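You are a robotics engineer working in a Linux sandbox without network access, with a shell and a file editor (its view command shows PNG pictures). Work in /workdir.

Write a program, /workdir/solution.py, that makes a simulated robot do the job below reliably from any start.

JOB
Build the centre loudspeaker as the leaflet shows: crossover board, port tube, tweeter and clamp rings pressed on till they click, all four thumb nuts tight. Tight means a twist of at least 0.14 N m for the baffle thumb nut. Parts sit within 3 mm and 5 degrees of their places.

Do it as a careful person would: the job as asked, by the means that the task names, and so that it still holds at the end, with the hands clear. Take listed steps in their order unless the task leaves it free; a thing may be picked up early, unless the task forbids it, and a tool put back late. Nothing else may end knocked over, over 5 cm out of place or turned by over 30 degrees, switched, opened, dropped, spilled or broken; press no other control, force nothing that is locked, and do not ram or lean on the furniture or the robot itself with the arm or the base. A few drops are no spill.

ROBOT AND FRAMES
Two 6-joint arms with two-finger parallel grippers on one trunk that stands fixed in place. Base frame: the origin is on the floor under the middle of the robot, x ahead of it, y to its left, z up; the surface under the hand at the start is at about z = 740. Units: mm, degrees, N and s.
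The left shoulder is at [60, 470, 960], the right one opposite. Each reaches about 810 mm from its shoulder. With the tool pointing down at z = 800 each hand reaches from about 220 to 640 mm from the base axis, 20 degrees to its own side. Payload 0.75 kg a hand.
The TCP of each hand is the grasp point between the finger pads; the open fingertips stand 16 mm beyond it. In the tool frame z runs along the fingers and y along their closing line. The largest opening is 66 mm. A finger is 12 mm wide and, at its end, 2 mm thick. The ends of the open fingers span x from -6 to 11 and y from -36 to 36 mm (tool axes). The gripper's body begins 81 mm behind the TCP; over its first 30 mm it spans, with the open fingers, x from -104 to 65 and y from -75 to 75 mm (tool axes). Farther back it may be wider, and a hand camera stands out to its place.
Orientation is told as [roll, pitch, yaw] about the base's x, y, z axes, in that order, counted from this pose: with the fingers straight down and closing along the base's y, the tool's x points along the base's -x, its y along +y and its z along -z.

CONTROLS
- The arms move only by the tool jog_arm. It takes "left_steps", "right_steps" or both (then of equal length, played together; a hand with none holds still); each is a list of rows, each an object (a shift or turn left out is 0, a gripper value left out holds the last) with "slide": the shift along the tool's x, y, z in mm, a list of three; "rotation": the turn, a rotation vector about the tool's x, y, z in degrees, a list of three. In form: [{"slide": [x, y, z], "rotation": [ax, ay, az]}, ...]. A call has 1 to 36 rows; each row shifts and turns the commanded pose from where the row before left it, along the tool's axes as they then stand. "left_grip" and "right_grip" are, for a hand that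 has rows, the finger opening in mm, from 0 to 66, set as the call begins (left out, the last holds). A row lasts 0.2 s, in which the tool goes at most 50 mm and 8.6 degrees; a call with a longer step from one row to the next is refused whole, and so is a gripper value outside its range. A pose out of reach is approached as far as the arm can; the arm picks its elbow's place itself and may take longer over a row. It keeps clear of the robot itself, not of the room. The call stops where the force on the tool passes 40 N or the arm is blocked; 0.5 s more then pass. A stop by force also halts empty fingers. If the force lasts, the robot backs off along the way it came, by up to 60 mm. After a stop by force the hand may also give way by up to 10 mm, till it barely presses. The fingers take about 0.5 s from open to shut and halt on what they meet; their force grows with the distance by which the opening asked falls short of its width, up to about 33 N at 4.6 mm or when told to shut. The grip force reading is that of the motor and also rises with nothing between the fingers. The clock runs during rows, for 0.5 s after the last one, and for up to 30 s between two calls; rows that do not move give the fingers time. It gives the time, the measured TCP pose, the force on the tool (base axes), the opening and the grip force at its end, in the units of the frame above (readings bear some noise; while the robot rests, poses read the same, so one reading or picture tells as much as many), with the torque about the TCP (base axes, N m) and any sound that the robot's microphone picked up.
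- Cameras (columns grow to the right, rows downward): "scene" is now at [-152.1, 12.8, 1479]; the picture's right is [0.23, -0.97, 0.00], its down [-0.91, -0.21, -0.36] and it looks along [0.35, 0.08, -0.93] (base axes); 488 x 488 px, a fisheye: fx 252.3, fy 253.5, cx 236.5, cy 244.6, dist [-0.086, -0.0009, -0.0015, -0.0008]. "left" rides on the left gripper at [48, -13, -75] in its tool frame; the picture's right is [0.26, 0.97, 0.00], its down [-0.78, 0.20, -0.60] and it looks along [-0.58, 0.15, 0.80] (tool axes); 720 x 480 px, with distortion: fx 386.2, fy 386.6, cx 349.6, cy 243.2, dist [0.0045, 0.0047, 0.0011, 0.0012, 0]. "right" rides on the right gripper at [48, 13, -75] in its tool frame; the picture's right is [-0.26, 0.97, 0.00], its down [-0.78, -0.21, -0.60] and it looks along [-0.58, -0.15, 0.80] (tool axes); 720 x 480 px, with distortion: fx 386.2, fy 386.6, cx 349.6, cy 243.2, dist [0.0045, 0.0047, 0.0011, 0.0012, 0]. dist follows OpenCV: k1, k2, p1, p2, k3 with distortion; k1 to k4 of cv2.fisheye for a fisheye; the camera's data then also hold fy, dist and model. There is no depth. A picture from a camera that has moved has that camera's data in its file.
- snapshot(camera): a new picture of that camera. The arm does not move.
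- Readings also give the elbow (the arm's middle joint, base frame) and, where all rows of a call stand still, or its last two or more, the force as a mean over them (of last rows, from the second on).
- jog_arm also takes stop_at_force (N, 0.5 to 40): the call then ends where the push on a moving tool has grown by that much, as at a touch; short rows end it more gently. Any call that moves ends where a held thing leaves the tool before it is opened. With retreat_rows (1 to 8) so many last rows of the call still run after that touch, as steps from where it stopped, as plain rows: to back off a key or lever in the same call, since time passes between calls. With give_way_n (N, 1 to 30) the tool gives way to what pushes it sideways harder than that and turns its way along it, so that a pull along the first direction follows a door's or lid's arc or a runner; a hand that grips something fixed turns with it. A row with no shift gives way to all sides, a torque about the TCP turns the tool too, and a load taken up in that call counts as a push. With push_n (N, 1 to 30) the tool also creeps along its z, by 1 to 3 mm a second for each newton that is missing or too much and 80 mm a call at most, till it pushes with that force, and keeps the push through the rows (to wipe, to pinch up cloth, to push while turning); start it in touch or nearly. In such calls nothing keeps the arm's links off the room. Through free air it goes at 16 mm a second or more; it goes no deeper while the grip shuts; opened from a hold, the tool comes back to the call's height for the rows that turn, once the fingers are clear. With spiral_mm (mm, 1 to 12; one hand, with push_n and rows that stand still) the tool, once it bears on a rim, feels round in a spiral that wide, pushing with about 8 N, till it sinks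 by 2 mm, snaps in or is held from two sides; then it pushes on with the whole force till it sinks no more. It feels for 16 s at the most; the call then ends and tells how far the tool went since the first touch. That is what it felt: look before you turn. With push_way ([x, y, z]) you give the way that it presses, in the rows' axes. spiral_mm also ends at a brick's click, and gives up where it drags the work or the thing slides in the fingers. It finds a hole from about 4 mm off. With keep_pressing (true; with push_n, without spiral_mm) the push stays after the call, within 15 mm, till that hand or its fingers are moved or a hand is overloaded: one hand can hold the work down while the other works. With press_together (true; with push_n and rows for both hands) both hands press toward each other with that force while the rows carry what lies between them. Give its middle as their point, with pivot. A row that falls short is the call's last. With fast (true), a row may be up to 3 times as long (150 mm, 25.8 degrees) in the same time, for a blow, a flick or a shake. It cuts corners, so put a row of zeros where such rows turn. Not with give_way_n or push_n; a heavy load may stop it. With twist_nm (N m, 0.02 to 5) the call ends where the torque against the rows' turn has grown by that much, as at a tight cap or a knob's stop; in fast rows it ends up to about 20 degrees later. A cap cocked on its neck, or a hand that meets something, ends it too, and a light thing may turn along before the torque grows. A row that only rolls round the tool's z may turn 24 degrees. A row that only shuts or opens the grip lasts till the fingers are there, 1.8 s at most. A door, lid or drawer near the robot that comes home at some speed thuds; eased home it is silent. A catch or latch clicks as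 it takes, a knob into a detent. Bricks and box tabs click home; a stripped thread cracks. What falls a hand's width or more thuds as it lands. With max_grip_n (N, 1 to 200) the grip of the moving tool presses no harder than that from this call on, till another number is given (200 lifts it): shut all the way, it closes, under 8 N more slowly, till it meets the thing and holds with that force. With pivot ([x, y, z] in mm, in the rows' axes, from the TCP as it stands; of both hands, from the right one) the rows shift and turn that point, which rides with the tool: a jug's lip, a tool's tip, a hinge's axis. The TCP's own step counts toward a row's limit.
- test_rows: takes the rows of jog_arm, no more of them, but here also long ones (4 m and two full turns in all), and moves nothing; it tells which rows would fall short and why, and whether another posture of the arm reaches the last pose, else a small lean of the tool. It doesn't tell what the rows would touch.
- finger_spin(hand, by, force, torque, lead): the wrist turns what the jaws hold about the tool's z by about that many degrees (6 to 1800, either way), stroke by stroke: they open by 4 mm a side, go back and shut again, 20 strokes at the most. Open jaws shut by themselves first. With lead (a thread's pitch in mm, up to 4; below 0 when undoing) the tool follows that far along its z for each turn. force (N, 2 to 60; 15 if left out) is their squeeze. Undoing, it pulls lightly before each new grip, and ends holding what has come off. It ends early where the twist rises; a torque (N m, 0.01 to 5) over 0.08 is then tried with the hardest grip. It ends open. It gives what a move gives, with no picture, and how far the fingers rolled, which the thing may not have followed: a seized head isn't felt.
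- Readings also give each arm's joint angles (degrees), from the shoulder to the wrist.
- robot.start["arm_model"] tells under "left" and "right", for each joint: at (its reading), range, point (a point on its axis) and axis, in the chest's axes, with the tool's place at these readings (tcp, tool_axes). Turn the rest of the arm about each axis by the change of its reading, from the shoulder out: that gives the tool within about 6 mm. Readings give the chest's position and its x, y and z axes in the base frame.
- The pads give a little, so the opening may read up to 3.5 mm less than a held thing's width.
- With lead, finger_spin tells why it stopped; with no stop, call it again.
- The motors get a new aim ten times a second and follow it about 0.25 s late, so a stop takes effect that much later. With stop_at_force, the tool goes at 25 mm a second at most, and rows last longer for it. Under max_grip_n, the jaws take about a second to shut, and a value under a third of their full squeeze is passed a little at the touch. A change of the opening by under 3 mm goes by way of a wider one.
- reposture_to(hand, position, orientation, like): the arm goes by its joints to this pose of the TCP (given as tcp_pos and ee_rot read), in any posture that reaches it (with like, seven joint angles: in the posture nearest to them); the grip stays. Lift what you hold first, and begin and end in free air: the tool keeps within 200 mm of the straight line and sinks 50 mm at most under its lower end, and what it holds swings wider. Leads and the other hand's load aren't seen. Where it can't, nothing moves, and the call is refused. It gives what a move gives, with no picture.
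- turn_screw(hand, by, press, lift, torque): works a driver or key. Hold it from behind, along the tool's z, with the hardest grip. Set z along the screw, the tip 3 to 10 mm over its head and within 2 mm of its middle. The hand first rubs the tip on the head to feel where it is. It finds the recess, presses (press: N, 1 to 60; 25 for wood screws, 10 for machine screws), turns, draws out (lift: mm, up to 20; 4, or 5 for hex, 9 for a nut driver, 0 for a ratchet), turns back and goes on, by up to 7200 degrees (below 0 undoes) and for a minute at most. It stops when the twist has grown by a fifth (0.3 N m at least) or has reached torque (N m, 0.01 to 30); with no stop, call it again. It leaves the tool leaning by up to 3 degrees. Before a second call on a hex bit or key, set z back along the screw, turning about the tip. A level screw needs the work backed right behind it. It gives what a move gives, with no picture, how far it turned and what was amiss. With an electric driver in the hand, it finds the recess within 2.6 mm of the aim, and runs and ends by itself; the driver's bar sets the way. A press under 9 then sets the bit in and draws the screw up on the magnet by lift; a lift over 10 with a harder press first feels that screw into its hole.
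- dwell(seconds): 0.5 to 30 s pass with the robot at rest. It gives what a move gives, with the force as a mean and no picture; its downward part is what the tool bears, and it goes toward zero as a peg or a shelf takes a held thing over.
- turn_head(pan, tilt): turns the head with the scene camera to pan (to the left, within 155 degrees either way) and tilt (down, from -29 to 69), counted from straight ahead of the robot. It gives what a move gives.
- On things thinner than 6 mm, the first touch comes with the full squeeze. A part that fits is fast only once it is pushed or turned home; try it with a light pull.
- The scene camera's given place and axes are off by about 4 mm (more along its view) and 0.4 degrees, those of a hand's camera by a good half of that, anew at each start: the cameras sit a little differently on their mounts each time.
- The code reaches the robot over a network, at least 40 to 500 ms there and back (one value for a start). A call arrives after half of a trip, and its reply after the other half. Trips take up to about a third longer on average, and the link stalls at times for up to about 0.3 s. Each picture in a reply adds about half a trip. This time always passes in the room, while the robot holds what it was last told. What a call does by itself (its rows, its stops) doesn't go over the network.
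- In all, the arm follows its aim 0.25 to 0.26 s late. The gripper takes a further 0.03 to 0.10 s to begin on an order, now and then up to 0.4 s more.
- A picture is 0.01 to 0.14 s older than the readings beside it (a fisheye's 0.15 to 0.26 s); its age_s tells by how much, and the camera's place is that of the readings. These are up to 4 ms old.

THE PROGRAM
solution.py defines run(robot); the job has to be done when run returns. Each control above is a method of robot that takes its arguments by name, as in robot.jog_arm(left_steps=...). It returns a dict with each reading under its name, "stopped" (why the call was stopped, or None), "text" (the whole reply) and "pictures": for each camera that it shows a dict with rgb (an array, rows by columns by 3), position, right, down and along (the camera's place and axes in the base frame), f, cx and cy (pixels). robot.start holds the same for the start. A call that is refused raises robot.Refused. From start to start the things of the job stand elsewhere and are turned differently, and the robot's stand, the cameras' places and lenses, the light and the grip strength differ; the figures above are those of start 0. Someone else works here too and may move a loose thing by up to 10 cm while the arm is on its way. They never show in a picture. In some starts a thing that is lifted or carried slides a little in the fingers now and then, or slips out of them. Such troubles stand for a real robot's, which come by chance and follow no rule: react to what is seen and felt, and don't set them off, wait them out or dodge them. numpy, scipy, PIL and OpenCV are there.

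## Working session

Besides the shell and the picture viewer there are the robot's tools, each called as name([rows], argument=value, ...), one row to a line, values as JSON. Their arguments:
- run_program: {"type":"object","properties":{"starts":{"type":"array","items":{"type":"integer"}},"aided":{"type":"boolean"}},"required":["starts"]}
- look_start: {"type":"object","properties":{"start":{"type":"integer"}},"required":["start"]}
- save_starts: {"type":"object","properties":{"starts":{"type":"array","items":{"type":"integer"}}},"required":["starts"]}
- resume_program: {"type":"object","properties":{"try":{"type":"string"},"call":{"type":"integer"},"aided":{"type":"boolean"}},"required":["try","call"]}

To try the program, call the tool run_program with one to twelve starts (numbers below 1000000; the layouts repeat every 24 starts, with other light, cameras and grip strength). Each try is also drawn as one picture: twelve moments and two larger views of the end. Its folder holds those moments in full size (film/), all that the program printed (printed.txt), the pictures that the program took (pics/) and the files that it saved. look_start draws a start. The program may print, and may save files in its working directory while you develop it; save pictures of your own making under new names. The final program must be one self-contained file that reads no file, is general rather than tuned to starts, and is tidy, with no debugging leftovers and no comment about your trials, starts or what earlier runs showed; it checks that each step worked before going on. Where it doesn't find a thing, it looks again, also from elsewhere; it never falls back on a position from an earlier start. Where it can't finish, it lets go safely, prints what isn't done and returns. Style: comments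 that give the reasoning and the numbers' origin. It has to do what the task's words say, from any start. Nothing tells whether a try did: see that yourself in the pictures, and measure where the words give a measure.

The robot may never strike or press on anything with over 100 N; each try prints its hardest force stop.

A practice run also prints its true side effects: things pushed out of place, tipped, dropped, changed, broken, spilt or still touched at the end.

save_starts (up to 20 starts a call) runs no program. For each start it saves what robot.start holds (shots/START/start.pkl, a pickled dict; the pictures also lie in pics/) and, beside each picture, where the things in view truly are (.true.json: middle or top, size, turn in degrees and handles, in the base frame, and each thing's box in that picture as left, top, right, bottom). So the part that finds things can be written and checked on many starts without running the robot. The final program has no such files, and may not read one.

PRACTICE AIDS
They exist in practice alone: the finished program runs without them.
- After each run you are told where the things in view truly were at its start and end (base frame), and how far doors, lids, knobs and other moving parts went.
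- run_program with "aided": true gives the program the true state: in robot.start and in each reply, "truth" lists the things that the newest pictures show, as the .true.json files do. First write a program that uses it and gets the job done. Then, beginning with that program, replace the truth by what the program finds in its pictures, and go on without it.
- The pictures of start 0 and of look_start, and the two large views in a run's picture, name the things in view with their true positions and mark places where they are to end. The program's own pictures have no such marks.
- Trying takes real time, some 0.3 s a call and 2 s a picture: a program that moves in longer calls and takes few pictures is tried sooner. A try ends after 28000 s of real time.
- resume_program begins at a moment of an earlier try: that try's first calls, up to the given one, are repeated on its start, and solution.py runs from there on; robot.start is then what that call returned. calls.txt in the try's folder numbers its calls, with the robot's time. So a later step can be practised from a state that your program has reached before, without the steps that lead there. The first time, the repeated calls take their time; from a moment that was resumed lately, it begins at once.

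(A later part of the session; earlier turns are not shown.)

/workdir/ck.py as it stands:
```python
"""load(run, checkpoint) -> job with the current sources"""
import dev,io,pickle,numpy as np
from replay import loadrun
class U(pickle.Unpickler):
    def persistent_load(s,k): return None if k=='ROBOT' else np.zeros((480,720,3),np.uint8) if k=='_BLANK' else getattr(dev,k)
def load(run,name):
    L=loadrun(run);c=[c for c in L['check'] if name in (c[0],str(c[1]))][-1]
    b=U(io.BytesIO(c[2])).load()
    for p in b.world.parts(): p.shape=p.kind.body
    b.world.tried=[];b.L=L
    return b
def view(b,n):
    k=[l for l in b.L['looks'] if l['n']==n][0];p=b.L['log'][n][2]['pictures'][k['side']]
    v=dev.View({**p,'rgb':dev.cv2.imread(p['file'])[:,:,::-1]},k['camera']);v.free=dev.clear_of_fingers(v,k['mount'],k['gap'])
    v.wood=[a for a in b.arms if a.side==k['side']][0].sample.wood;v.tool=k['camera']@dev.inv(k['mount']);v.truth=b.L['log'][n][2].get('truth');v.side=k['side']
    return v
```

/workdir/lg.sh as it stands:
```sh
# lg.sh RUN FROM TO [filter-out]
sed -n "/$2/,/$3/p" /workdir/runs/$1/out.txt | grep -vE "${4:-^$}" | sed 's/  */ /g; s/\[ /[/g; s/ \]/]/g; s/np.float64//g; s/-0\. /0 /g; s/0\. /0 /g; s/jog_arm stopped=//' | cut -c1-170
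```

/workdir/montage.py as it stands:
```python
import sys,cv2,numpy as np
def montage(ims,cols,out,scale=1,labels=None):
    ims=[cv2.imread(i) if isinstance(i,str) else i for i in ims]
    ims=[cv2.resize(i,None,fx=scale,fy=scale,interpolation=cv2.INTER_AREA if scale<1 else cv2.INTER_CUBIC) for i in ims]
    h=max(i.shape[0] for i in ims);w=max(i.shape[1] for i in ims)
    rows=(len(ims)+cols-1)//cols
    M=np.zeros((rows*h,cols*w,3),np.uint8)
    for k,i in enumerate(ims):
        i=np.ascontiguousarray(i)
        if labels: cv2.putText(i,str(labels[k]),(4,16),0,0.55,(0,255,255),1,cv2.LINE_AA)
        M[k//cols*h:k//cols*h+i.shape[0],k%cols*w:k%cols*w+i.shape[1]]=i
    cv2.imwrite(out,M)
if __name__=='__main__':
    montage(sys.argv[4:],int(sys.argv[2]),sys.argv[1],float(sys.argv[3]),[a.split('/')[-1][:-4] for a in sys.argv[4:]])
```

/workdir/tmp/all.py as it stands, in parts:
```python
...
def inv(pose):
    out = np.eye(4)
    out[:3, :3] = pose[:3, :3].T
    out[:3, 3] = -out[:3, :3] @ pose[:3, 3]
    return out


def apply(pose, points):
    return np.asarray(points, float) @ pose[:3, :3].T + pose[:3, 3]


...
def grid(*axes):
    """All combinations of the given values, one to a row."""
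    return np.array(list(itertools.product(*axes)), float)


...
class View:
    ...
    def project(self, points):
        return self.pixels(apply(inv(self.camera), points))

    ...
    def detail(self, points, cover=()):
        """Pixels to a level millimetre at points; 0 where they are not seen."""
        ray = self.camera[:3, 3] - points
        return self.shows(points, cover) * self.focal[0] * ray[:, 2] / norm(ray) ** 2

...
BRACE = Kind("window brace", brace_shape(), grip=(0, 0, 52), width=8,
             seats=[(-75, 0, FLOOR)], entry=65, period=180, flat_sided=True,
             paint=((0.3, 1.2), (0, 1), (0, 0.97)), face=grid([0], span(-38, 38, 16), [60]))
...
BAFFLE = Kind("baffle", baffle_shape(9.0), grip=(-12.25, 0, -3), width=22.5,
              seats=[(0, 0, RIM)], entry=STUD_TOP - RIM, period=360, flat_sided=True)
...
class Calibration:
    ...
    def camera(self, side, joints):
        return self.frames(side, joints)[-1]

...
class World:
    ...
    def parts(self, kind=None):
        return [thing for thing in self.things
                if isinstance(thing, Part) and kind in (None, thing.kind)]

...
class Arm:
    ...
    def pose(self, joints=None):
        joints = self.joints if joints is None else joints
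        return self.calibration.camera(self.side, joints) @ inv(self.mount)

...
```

```bash
cd /workdir; grep -h -B1 "TRUE pad" runs/02[13]_*/out.txt | grep -v "^--" | paste - - | sed 's/  */ /g; s/TRUE pad.*(\[\([-0-9., ]*\)\], \[\([0-9., ]*\)\], \([0-9]*\), [-0-9]*)\]/| \1 | \2 | \3/' | cut -c1-110; sh lg.sh 023_start8 "checkpoint pad1" "STEP baffle" "cab |watch" | tail -14; sh lg.sh 023_start0 "checkpoint pad1" "STEP baffle" "cab |watch" | tail -12; python3 show.py 023_start8 2 0.8 432 432r
```

```text
 seen 1.00 87 [ 1.4 0.2 -2. -0. -0.3 0.1] 331	 | -34.0, 0.5, 20.0 | 9.0, 31.0 | 0
 seen 0.90 76 [-0.8 0.2 -3.5 0.3 0.3 -0. ] 363	 | 94.0, 0.3, 20.0 | 9.0, 31.0 | 0
 seen 0.98 85 [ 1.4 0.8 -2.1 0. -0.4 0.1] 304	 | -34.1, 1.5, 20.0 | 9.0, 31.0 | 0
 seen 0.83 69 [-0.3 0.2 -3.4 0.5 0.5 0.2] 337	 | 95.1, 1.3, 20.0 | 9.0, 31.0 | 0
 seen 0.99 86 [ 0.9 -0.3 -2.5 0.1 -0.1 0. ] 347	 | -34.5, 0.2, 20.0 | 9.0, 31.0 | 0
 seen 0.88 74 [-2.2 0.9 -2.9 0.4 -0.3 -0. ] 377	 | -34.5, 0.2, 20.0 | 9.0, 31.0 | 0
 seen 0.99 66 [ 1.2 0. -2.3 -0.1 -0.2 0.1] 467	 | -33.0, 1.0, 20.0 | 9.0, 31.0 | 0
 seen 1.00 74 [-1.2 -1.2 -2.5 0.4 0.2 -0.2] 499	 | -34.0, 1.0, 20.0 | 9.0, 31.0 | 0
 seen 0.94 82 [ 1.3 1. -2.1 0.2 -0.2 0.1] 312	 | -34.0, 1.0, 20.0 | 9.0, 31.0 | 0
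 seen 0.95 80 [-0.4 1. -3.1 0.6 0.7 -0. ] 342	 | 95.0, -0.5, 20.0 | 9.0, 31.0 | 0
 seen 0.82 71 [ 1.6 1.1 -1.8 0.2 -0.3 -0. ] 376	 | -33.0, 1.0, 20.0 | 9.0, 31.0 | 0
 seen 0.94 82 [-0.6 0.9 -3.5 0.5 0.2 -0.3] 429	 | 95.0, 0.0, 20.0 | 9.0, 31.0 | 0
 seen 0.76 64 [ 1.2 0. -2.2 0. -0.1 0.1] 285	 | -33.0, 1.0, 20.0 | 9.0, 31.0 | 0
 seen 0.91 87 [ 1.9 -0.7 -2.1 0.5 0.6 0.4] 317	 | 98.2, -1.5, 23.0 | 9.0, 37.0 | 9
 seen 0.81 63 [ 1.6 1.1 -1.7 0.1 -0.3 0.1] 340	 | -34.0, 2.0, 20.0 | 9.0, 31.0 | 0
 seen 0.99 74 [-1.1 0.8 -2.6 0.5 1. 0.4] 411	 | 94.0, 0.0, 20.0 | 9.0, 31.0 | 0
 seen 0.99 86 [ 1.1 -0.6 -2.4 -0. -0.1 0.1] 289	 | -34.0, 0.0, 20.0 | 9.0, 31.0 | 0
 seen 0.98 88 [ 0.6 1.9 -2.9 0.2 0.8 -0.3] 322	 | 96.0, 1.6, 20.0 | 9.0, 31.0 | 0
 seen 1.00 66 [ 1.1 0. -2.2 0.2 -0.2 0.1] 302	 | -33.2, 1.6, 20.0 | 9.0, 31.0 | 0
 seen 0.93 86 [-1.7 0.2 -1.4 0.2 1. 0.2] 351	 | -33.2, 1.6, 20.0 | 9.0, 31.0 | 0
 seen 0.98 85 [ 1.3 0.9 -2. -0. -0.4 0.1] 377	 | -33.0, -0.1, 20.0 | 9.0, 31.0 | 0
 seen 1.00 87 [-0.8 1.1 -2.9 -0. -0. -0.3] 427	 | -34.0, -0.0, 20.0 | 9.0, 31.0 | 0
 seen 0.99 85 [ 1.2 -0.6 -2.3 -0. 0. 0.3] 275	 | -34.1, -1.0, 20.0 | 9.0, 31.0 | 0
 seen 0.98 83 [-0.7 0.2 -3.6 0.7 0.4 -0.7] 305	 | -34.1, -1.0, 20.0 | 9.0, 31.0 | 0
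 seen 0.99 83 [ 1.4 -0.1 -3.1 -0.3 0. 0.1] 295	 | -33.0, 1.5, 20.0 | 9.0, 31.0 | 0
 seen 1.00 88 [-0.8 -0.1 -2.6 -0.3 0.6 -0.2] 324	 | -33.0, 1.5, 20.0 | 9.0, 31.0 | 0
 seen 1.00 88 [ 1.4 0.3 -1.8 0.1 0. 0.1] 378	 | -34.2, -0.5, 20.0 | 9.0, 31.0 | 0
 seen 0.92 88 [-0.3 0.7 -0.8 0.7 0. 0.2] 432	 | 96.4, 0.1, 23.0 | 9.0, 37.0 | 9
 hold 0.94 0.94 93 gap 39.0 416
 over 2.5 [0 -0.6 66.8 -0.3 0.1 0.]
 lower 56.0 [0.6 0.9 56.3 0.1 -0.4 0.1] [2. -4. 4.] 421
 lower 39.7 [1.2 1.6 38.9 0.2 -0.3 0.2] [2. -4. 5.] 422
 lower 23.3 [1.7 1.9 23.6 0.3 -0.3 0.1] [2. -4. 4.] 423
 lower 7.0 [1. 0.8 7.1 0.2 -0.3 0.2] [2. -2. 4.] 424
 lower -1.5 [2. 0.8 -1. 0.1 -0.4 0.2] [-3. 7. 6.] 425
 lower 0 [7.4 0.9 -0.6 0.3 -1.6 0.1] [9. -22. 6.] 426
 lower 0 [7.8 0.3 -0.7 0.2 -1.4 -0.1] [7. -17. 4.] 427
 toe [-3.2 0.3 -0.6 0.3 -1.5 0.]
 seen 0.92 88 [-0.3 0.7 -0.8 0.7 0 0.2] 432
 TRUE pad [([-33.1, 0.4, 20.0], [9.0, 31.0], 0, -180), ([96.4, 0.1, 23.0], [9.0, 37.0], 9, -180)]
== checkpoint pad2 call 432 real 931
STEP baffle 432
 lower 23.3 [1. 0.3 23.9 0 -0.1 0.] [2. -4. 4.] 306
 lower 7.0 [0.1 -0.1 7.2 0 -0.1 -0.2] [2. -3. 4.] 307
 lower -1.5 [0.5 0.5 3.8 0 -0.2 0.6] [-4. 5. 9.] 308
 feel 3.8 [1.7 0 1.3 1.2 -1.3 0.8] [15. -13. 10.] 309 
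 lower 0 [8.3 -4.2 4.8 0.3 -1. -0.9] [-2. 2. -3.] 310
 lower 0 [9.3 -7. 2.6 0.2 -0.7 -1.6] [12. -17. -3.] 311
 lower 0 [11.2 -9.4 1.8 -0.2 -0.7 -1.9] [10 -17. -3.] 312
 toe [-0.8 -11.5 6.3 0 -0.9 -2.5]
 seen 0.91 87 [1.9 -0.7 -2.1 0.5 0.6 0.4] 317
 TRUE pad [([-34.1, 1.5, 20.0], [9.0, 31.0], 0, -180), ([98.2, -1.5, 23.0], [9.0, 37.0], 9, 1)]
== checkpoint pad2 call 317 real 718
STEP baffle 317
2
```

View /workdir/tmp/m.png

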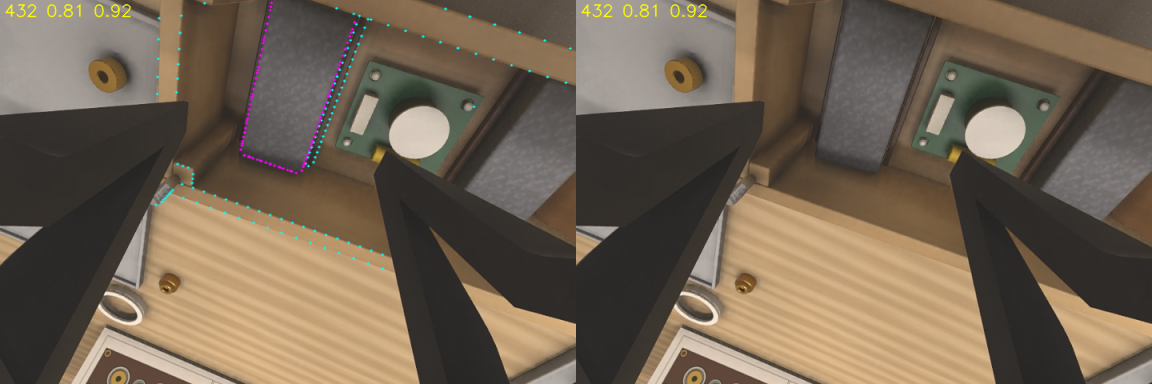

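```bash
cd /workdir; grep -h -E "STEP|  press 4" runs/02[13]_*/out.txt | sed 's/\[/ /g; s/\]/ /g' | awk '/STEP/{k=$(NF-1)} /press/{a[k]=a[k]" "$5} END{for(k in a) print k,a[k]}'; grep -h -E "STEP|  lower (4.0|-1.5)" runs/02[13]_*/out.txt | sed 's/\[/ /g; s/\]/ /g' | awk '/STEP/{k=$(NF-1)} /lower/{a[k]=a[k]" "$5} END{for(k in a) print k,a[k]}'; grep -h "twists" runs/023_*/out.txt | sed 's/  */ /g' | cut -c1-130 | head -40; python3 show.py 023_start8 2 0.6 467r 469r
```

```text
nut  5.6 11.1 6.2 6.3 6.4 7. 12.2 6.6 9.6 10.5 10.2 4.5 7.1 10.7 5.2 5.7 5.6 12.6 11.7 11.6 11.7 10.4 6.2 6.6 12.5 12.5 6.4 12. 11.3 -1.1 6. 11.6 11.1 5.5 6. 12.1 11.5 10.9 11.8 10.5 9.8 6.1 10.4 11.1 6.4 10.3 10.7 11.1 10.8 11.7 6.3 11.9 11.3 6.3 9.6 11.9 3.3 12.6 10.9 12.9 6.7 10.7 11.4 9.3 17. 4.7 11.1
pad  -0. -0.2 -0.9 1. -0.4 -0.3 -1.2 2.4 -0.4 -0.7 -0.8 1.5 -0.3 3.8 -1.2 -0.9 0.4 -0.5 -0.6 -0.8 -0.4 -0.4 -0.4 -0.4 -0.3 0.6 -0.8 -1.
board  4.6 5.4 5.1 5.1 2.2 0.8 -0.7 4.9 4.5 4.5 4.8 4.8 5. 5.1 4.2 5.6 6.2 5.8 7.6 0. 1.3 0.2 4.8 4.3 4.5 0.8 2. 5. 5.2 0.4
ring  4.4 0.2
brace  -2.1 0.6 -0.7 0.5 0.7 -1.8 -0. -0.6 -1. -2.2 -1.
baffle  0.5 0.7 0.4 -0.2 0.5 0.4 0.2 4.3
 twists [-0.02 0. 0.05 0.1 0.09 -0.01] 18.6 437
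 twists [0.01 0.1 0.09 0.02 0.13 0.08] 18.9 457
 twists [ 0.09 0.14 -0. 0.17 0.09 0.12 0.25 0.2 0.25] 18.7 483
 twists [0.1 0.06 0.07 0.07 0.02 0.06] 18.7 558
 twists [0.12 0.13 0.2 0.22 0.27 0.31] 18.7 581
 twists [0.18 0.24 0.09 0.14 0.23] 18.8 591
 twists [-0.02 0.1 0.12 0.03 0.09 0. ] 18.7 702
 twists [0.12 0.12 0.24 0.22 0.19 0.12 0.12 0.22 0.29] 19.0 728
 twists [0.16 0.23 0.16 0.12 0.14 0.32 0.29] 18.6 930
 twists [0.14 0.22 0.2 0.18 0.24 0.11 0.12 0.24] 18.9 459
 twists [ 0.06 0.05 0.06 -0.03 0.06 0.06] 18.5 538
 twists [0.02 0.13 0.17 0.23 0.09 0.09 0.14 0.18 0.22 0.27] 18.5 563
 twists [0.13 0.22 0.03 0.19 0.19 0.16 0.21 0.15 0.15 0.26 0.23] 19.2 676
 twists [0.1 0.19 0.16 0.17 0.05 0.13 0.29 0.16 0.11 0.02 0.12 0.25] 18.8 878
 twists [0.16 0.19 0.29 0.29] 18.5 619
 twists [] 0.0 692
 twists [0.09 0.16 0.19 0.27 0.25] 18.5 719
 twists [0.27 0.32] 18.6 823
 twists [0.22 0.36 0.35] 18.6 531
 twists [0.19 0.26 0.3 ] 18.6 609
 twists [0.11 0.3 0.28] 18.1 703
 twists [0.19 0.17 0.15 0.22 0.3 0.28] 18.4 554
 twists [0.21 0.13 0.3 0.12 0.09 0.04 0.21 0.17 0.13 0.08 0.12 0.15 0.15 0.18 0.02 0.11 0.16 0.08 0.13 0.07 0.23] 18.6 603
 twists [0.16 0.02 0.17 0.14 0.2 0.03 0.09 0.12 0.3 0.01 0.12 0.11 0.26] 18.7 631
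 twists [0.1 0.19 0.14 0.14 0.02 0.21 0.2 0.23 0.3 0.28] 18.8 822
 twists [0.11 0.26 0.21 0.03 0.08 0.2 0.12 0.08 0.12 0.18 0.31] 18.8 1021
 twists [0.09 0.24 0.07 0.01 0.2 0.22 0.19 0.12 0.02 0.14 0.19 0.18 0.06 0.12 0.29] 18.8 1201
1
```

```bash
cd /workdir; sh lg.sh 023_start8 "STEP tweeter" "DONE" "cab |watch|TRUE|checkpoint|forced|hold" | cut -c1-110; python3 - <<'EOF'
import pickle
L=pickle.load(open('/workdir/runs/023_start8/log.pkl','rb'))['log']
print([t for t in L[-1][2].get('truth') or L[-2][2].get('truth') or L[-3][2]['truth'] if 'nut' in t['name']][:1])
print([i for i,(n,k,r) in enumerate(L) if i>490 and n=='snapshot' and any('panel' in t['name'] and (t['box'][2]-t['box'][0])*(t['box'][3]-t['box'][1])>6e4 for t in r['truth'] if 'box' in t and isinstance(t['box'],list))][:10])
EOF
```

```text
STEP tweeter 1205
 pick tweeter right lean 0 gap 60.6 miss [0.2 -0.1 0.4] 1214
 over 2.5 [0.8 -0.1 17.1 0 -0.3 -0.]
 lower 4.5 [-0.8 -1.3 6.4 0 0.1 0.1] [2. 5. 5.] 1227
 seen 1.00 117 [-0.4 0.4 -0.1 0 0.1 0.] 1231
 [1236] None heard=snap
 seen 1.00 115 [-0.1 0.2 -0.6 0 0 0.] 1239
STEP port tube 1239
carry port tube [414. -207. 773.] 0 -> [370 10 740.] 0 1239
 pick port tube right lean 10 gap 56.0 miss [-1.9 -1.5 -2.] 1248
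 pick port tube left lean 0 gap 56.0 miss [-0.5 0.9 -0.2] 1268
 over 2.5 [0.1 0.1 46.4 0.1 0 0.]
 lower 36.0 [4.9 3.2 44.6 0.7 -1. -0.] [2. -1. 19.] 1280
 [1281] stopped in row 2 (left hand): it sank and bears again, or is held from two sides; the commanded pose i
 feel 44.6 [7. 11.2 30.8 0.6 -0.7 0.1] [1. 0 1.] 1281 
 lower 24.5 [2.7 2.2 23.1 0.3 -0.2 0.2] [10 -12. 4.] 1282
 lower 13.0 [4.2 2.2 19.5 0.6 -1. 0.2] [2. -4. 14.] 1283
 [1284] stopped in row 2 (left hand): it sank and bears again, or is held from two sides; the commanded pose i
 feel 19.5 [0.1 -4.2 3.9 0 -0.3 -0.2] [0 0 3.] 1284 
 seen 1.00 95 [0.2 -0.2 0.8 0.1 0.1 0.] 1288
 [1293] None heard=snap
 seen 1.00 74 [0 -0.2 0.3 0 0.1 -0.] 1296
STEP woofer 1296
 pick woofer left lean 0 gap 66.0 miss [-0.3 0.3 0.3] 1305
 over 3 [0.3 0.1 36.6 0 0 -0.1]
 lower 25.0 [-0.1 0 25.7 -0.1 0.2 -0.] [2. -3. 4.] 1316
 lower 12.0 [-0.3 0.1 13.3 -0.1 0.2 -0.] [2. -2. 5.] 1317
 lower 3.5 [-0.2 1.6 6.5 0.2 0.1 -0.2] [2. 0 6.] 1318
 seen 1.00 200 [-0.2 0 0.3 0.1 -0.1 0.] 1322
STEP woofer 1322
carry woofer [696. -208. 762.] 0 -> [380 20 740.] 0 1322
 pick woofer right lean 38 gap 66.0 miss [0.8 -1.3 1.3] 1332
 pick woofer left lean 0 gap 66.0 miss [-0.3 0.6 -1.] 1353
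 over 2.5 [-0.3 -0.8 35.1 0 0 0.1]
 lower 25.0 [0.4 -0.5 23.5 0 0 0.] [3. -3. 4.] 1366
 lower 12.0 [-0.2 0.4 9.8 0 0 -0.] [3. -4. 4.] 1367
 lower 3.5 [-1.1 2.8 2. 0 0 0.2] [2. -4. 6.] 1368
 seen 1.00 201 [0.2 -0.3 0 0.1 0 0.] 1372
STEP clamp ring 1372
carry clamp ring [609. -134. 746.] 0 -> [380 20 740.] 0 1372
 pick clamp ring right lean 30 gap 66.0 miss [1.3 -0.4 0.6] 1382
 pick clamp ring left lean 0 gap 66.0 miss [-0.1 1. 0.2] 1402
 over 4 [0.5 -0.5 11.8 0.1 -0.3 -0.]
 lower -1.5 [1.2 0 4.4 0.4 -0.7 -0.1] [2. -3. 15.] 1412
 [1413] stopped in row 2 (left hand): it sank and bears again, or is held from two sides; the commanded pose i
 feel 4.4 [1.5 1.6 3. -0.5 0.3 -0.2] [0 0 5.] 1413 
 seen 0.97 166 [0.3 0.3 0.8 0 0.3 0.] 1417
 [1422] None heard=snap
 seen 1.00 152 [0 -0.3 0.5 -0.1 0.4 -0.] 1425
STEP clamp ring 1425
 pick clamp ring right lean 0 gap 66.0 miss [0.4 0.2 0.9] 1435
 over 4 [-0.5 0.4 11.8 0.1 0.1 -0.1]
 [1445] None heard=snap
 lower -1.5 [-0.2 0.8 0.2 0.2 0.1 -0.1] [-3. -7. 4.] 1445
 seen 1.00 152 [0.1 -0.1 0.3 0 0 0.] 1449
DONE
[{'name': 'baffle thumb nut', 'centre': [288.0, 213.0, 831.0], 'size': [20.0, 20.0, 14.0], 'yaw': -79.0, 'tilt': 0, 'foot_top_z': [824.0, 838.0]}]
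[]
```

View /workdir/runs/023_start8/film.png

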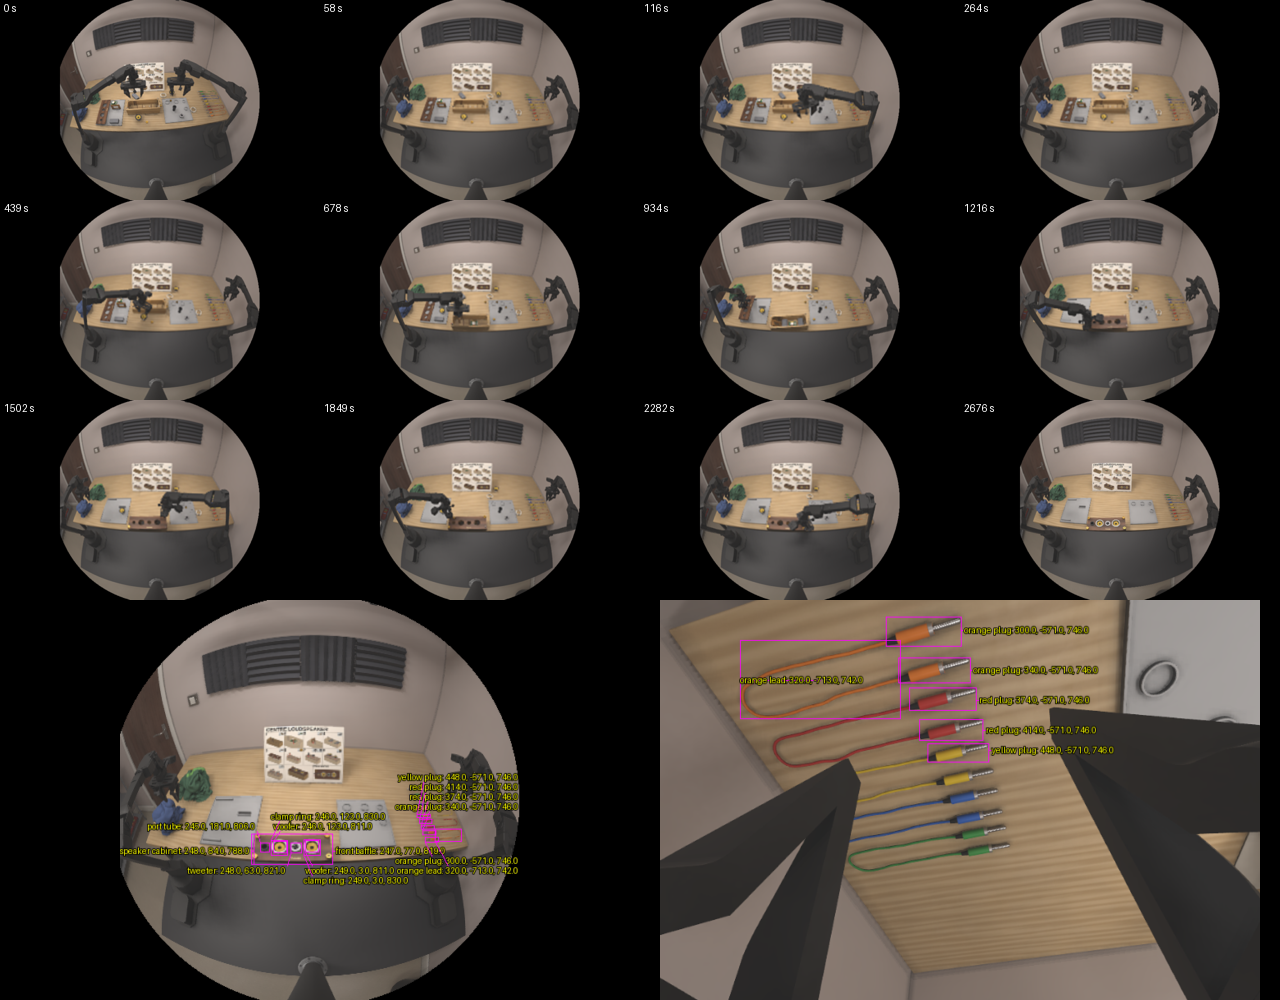

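```bash
cd /workdir; export OMP_NUM_THREADS=1; cat > t52.py <<'EOF'
from dev import *
import ck
b=ck.load('023_start12','nut3');T=b.world.trays[1];pts=apply(T.pose,grid((-120,0,120),(-100,0,100),[6]))
S=[]
for l in b.L['looks']:
    if l['n']>930:
        v=ck.view(b,l['n']);S.append((v.detail(pts).sum(),l['n']))
S.sort(reverse=True);ims=[]
for _,n in S[:3]:
    v=ck.view(b,n);g=grid(np.arange(160,-160,-.8),np.arange(160,-160,-.8),[6]);px=v.project(apply(T.pose,g)).reshape(400,400,2).astype(np.float32)
    im=cv2.remap(v.rgb[:,:,::-1],px,None,cv2.INTER_LINEAR)
    for k in range(0,400,50): im[k,::4]=(0,255,255);im[::4,k]=(0,255,255)
    ims.append(im);print(n,apply(inv(T.pose),v.camera[:3,3]).round())
cv2.imwrite('tmp/m.png',np.hstack(ims))
for r in ('023_start12','023_start0','023_start6'):
    b=ck.load(r,'find_parts');T=b.world.trays[1];print([apply(inv(T.pose),p.pose[:3,3]).round() for k in (BAFFLE,BRACE) for p in b.world.parts(k)])
EOF
python3 t52.py
```

```text
946 [-168.  155.  292.]
988 [-223.  191.  273.]
1010 [-227.  -97.  315.]
[array([ 1., 75., 19.]), array([ 34., -65.,   6.])]
[array([-0., 76., 19.]), array([ 32., -66.,   6.])]
[array([ 1., 75., 18.]), array([ 33., -65.,   6.])]
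```

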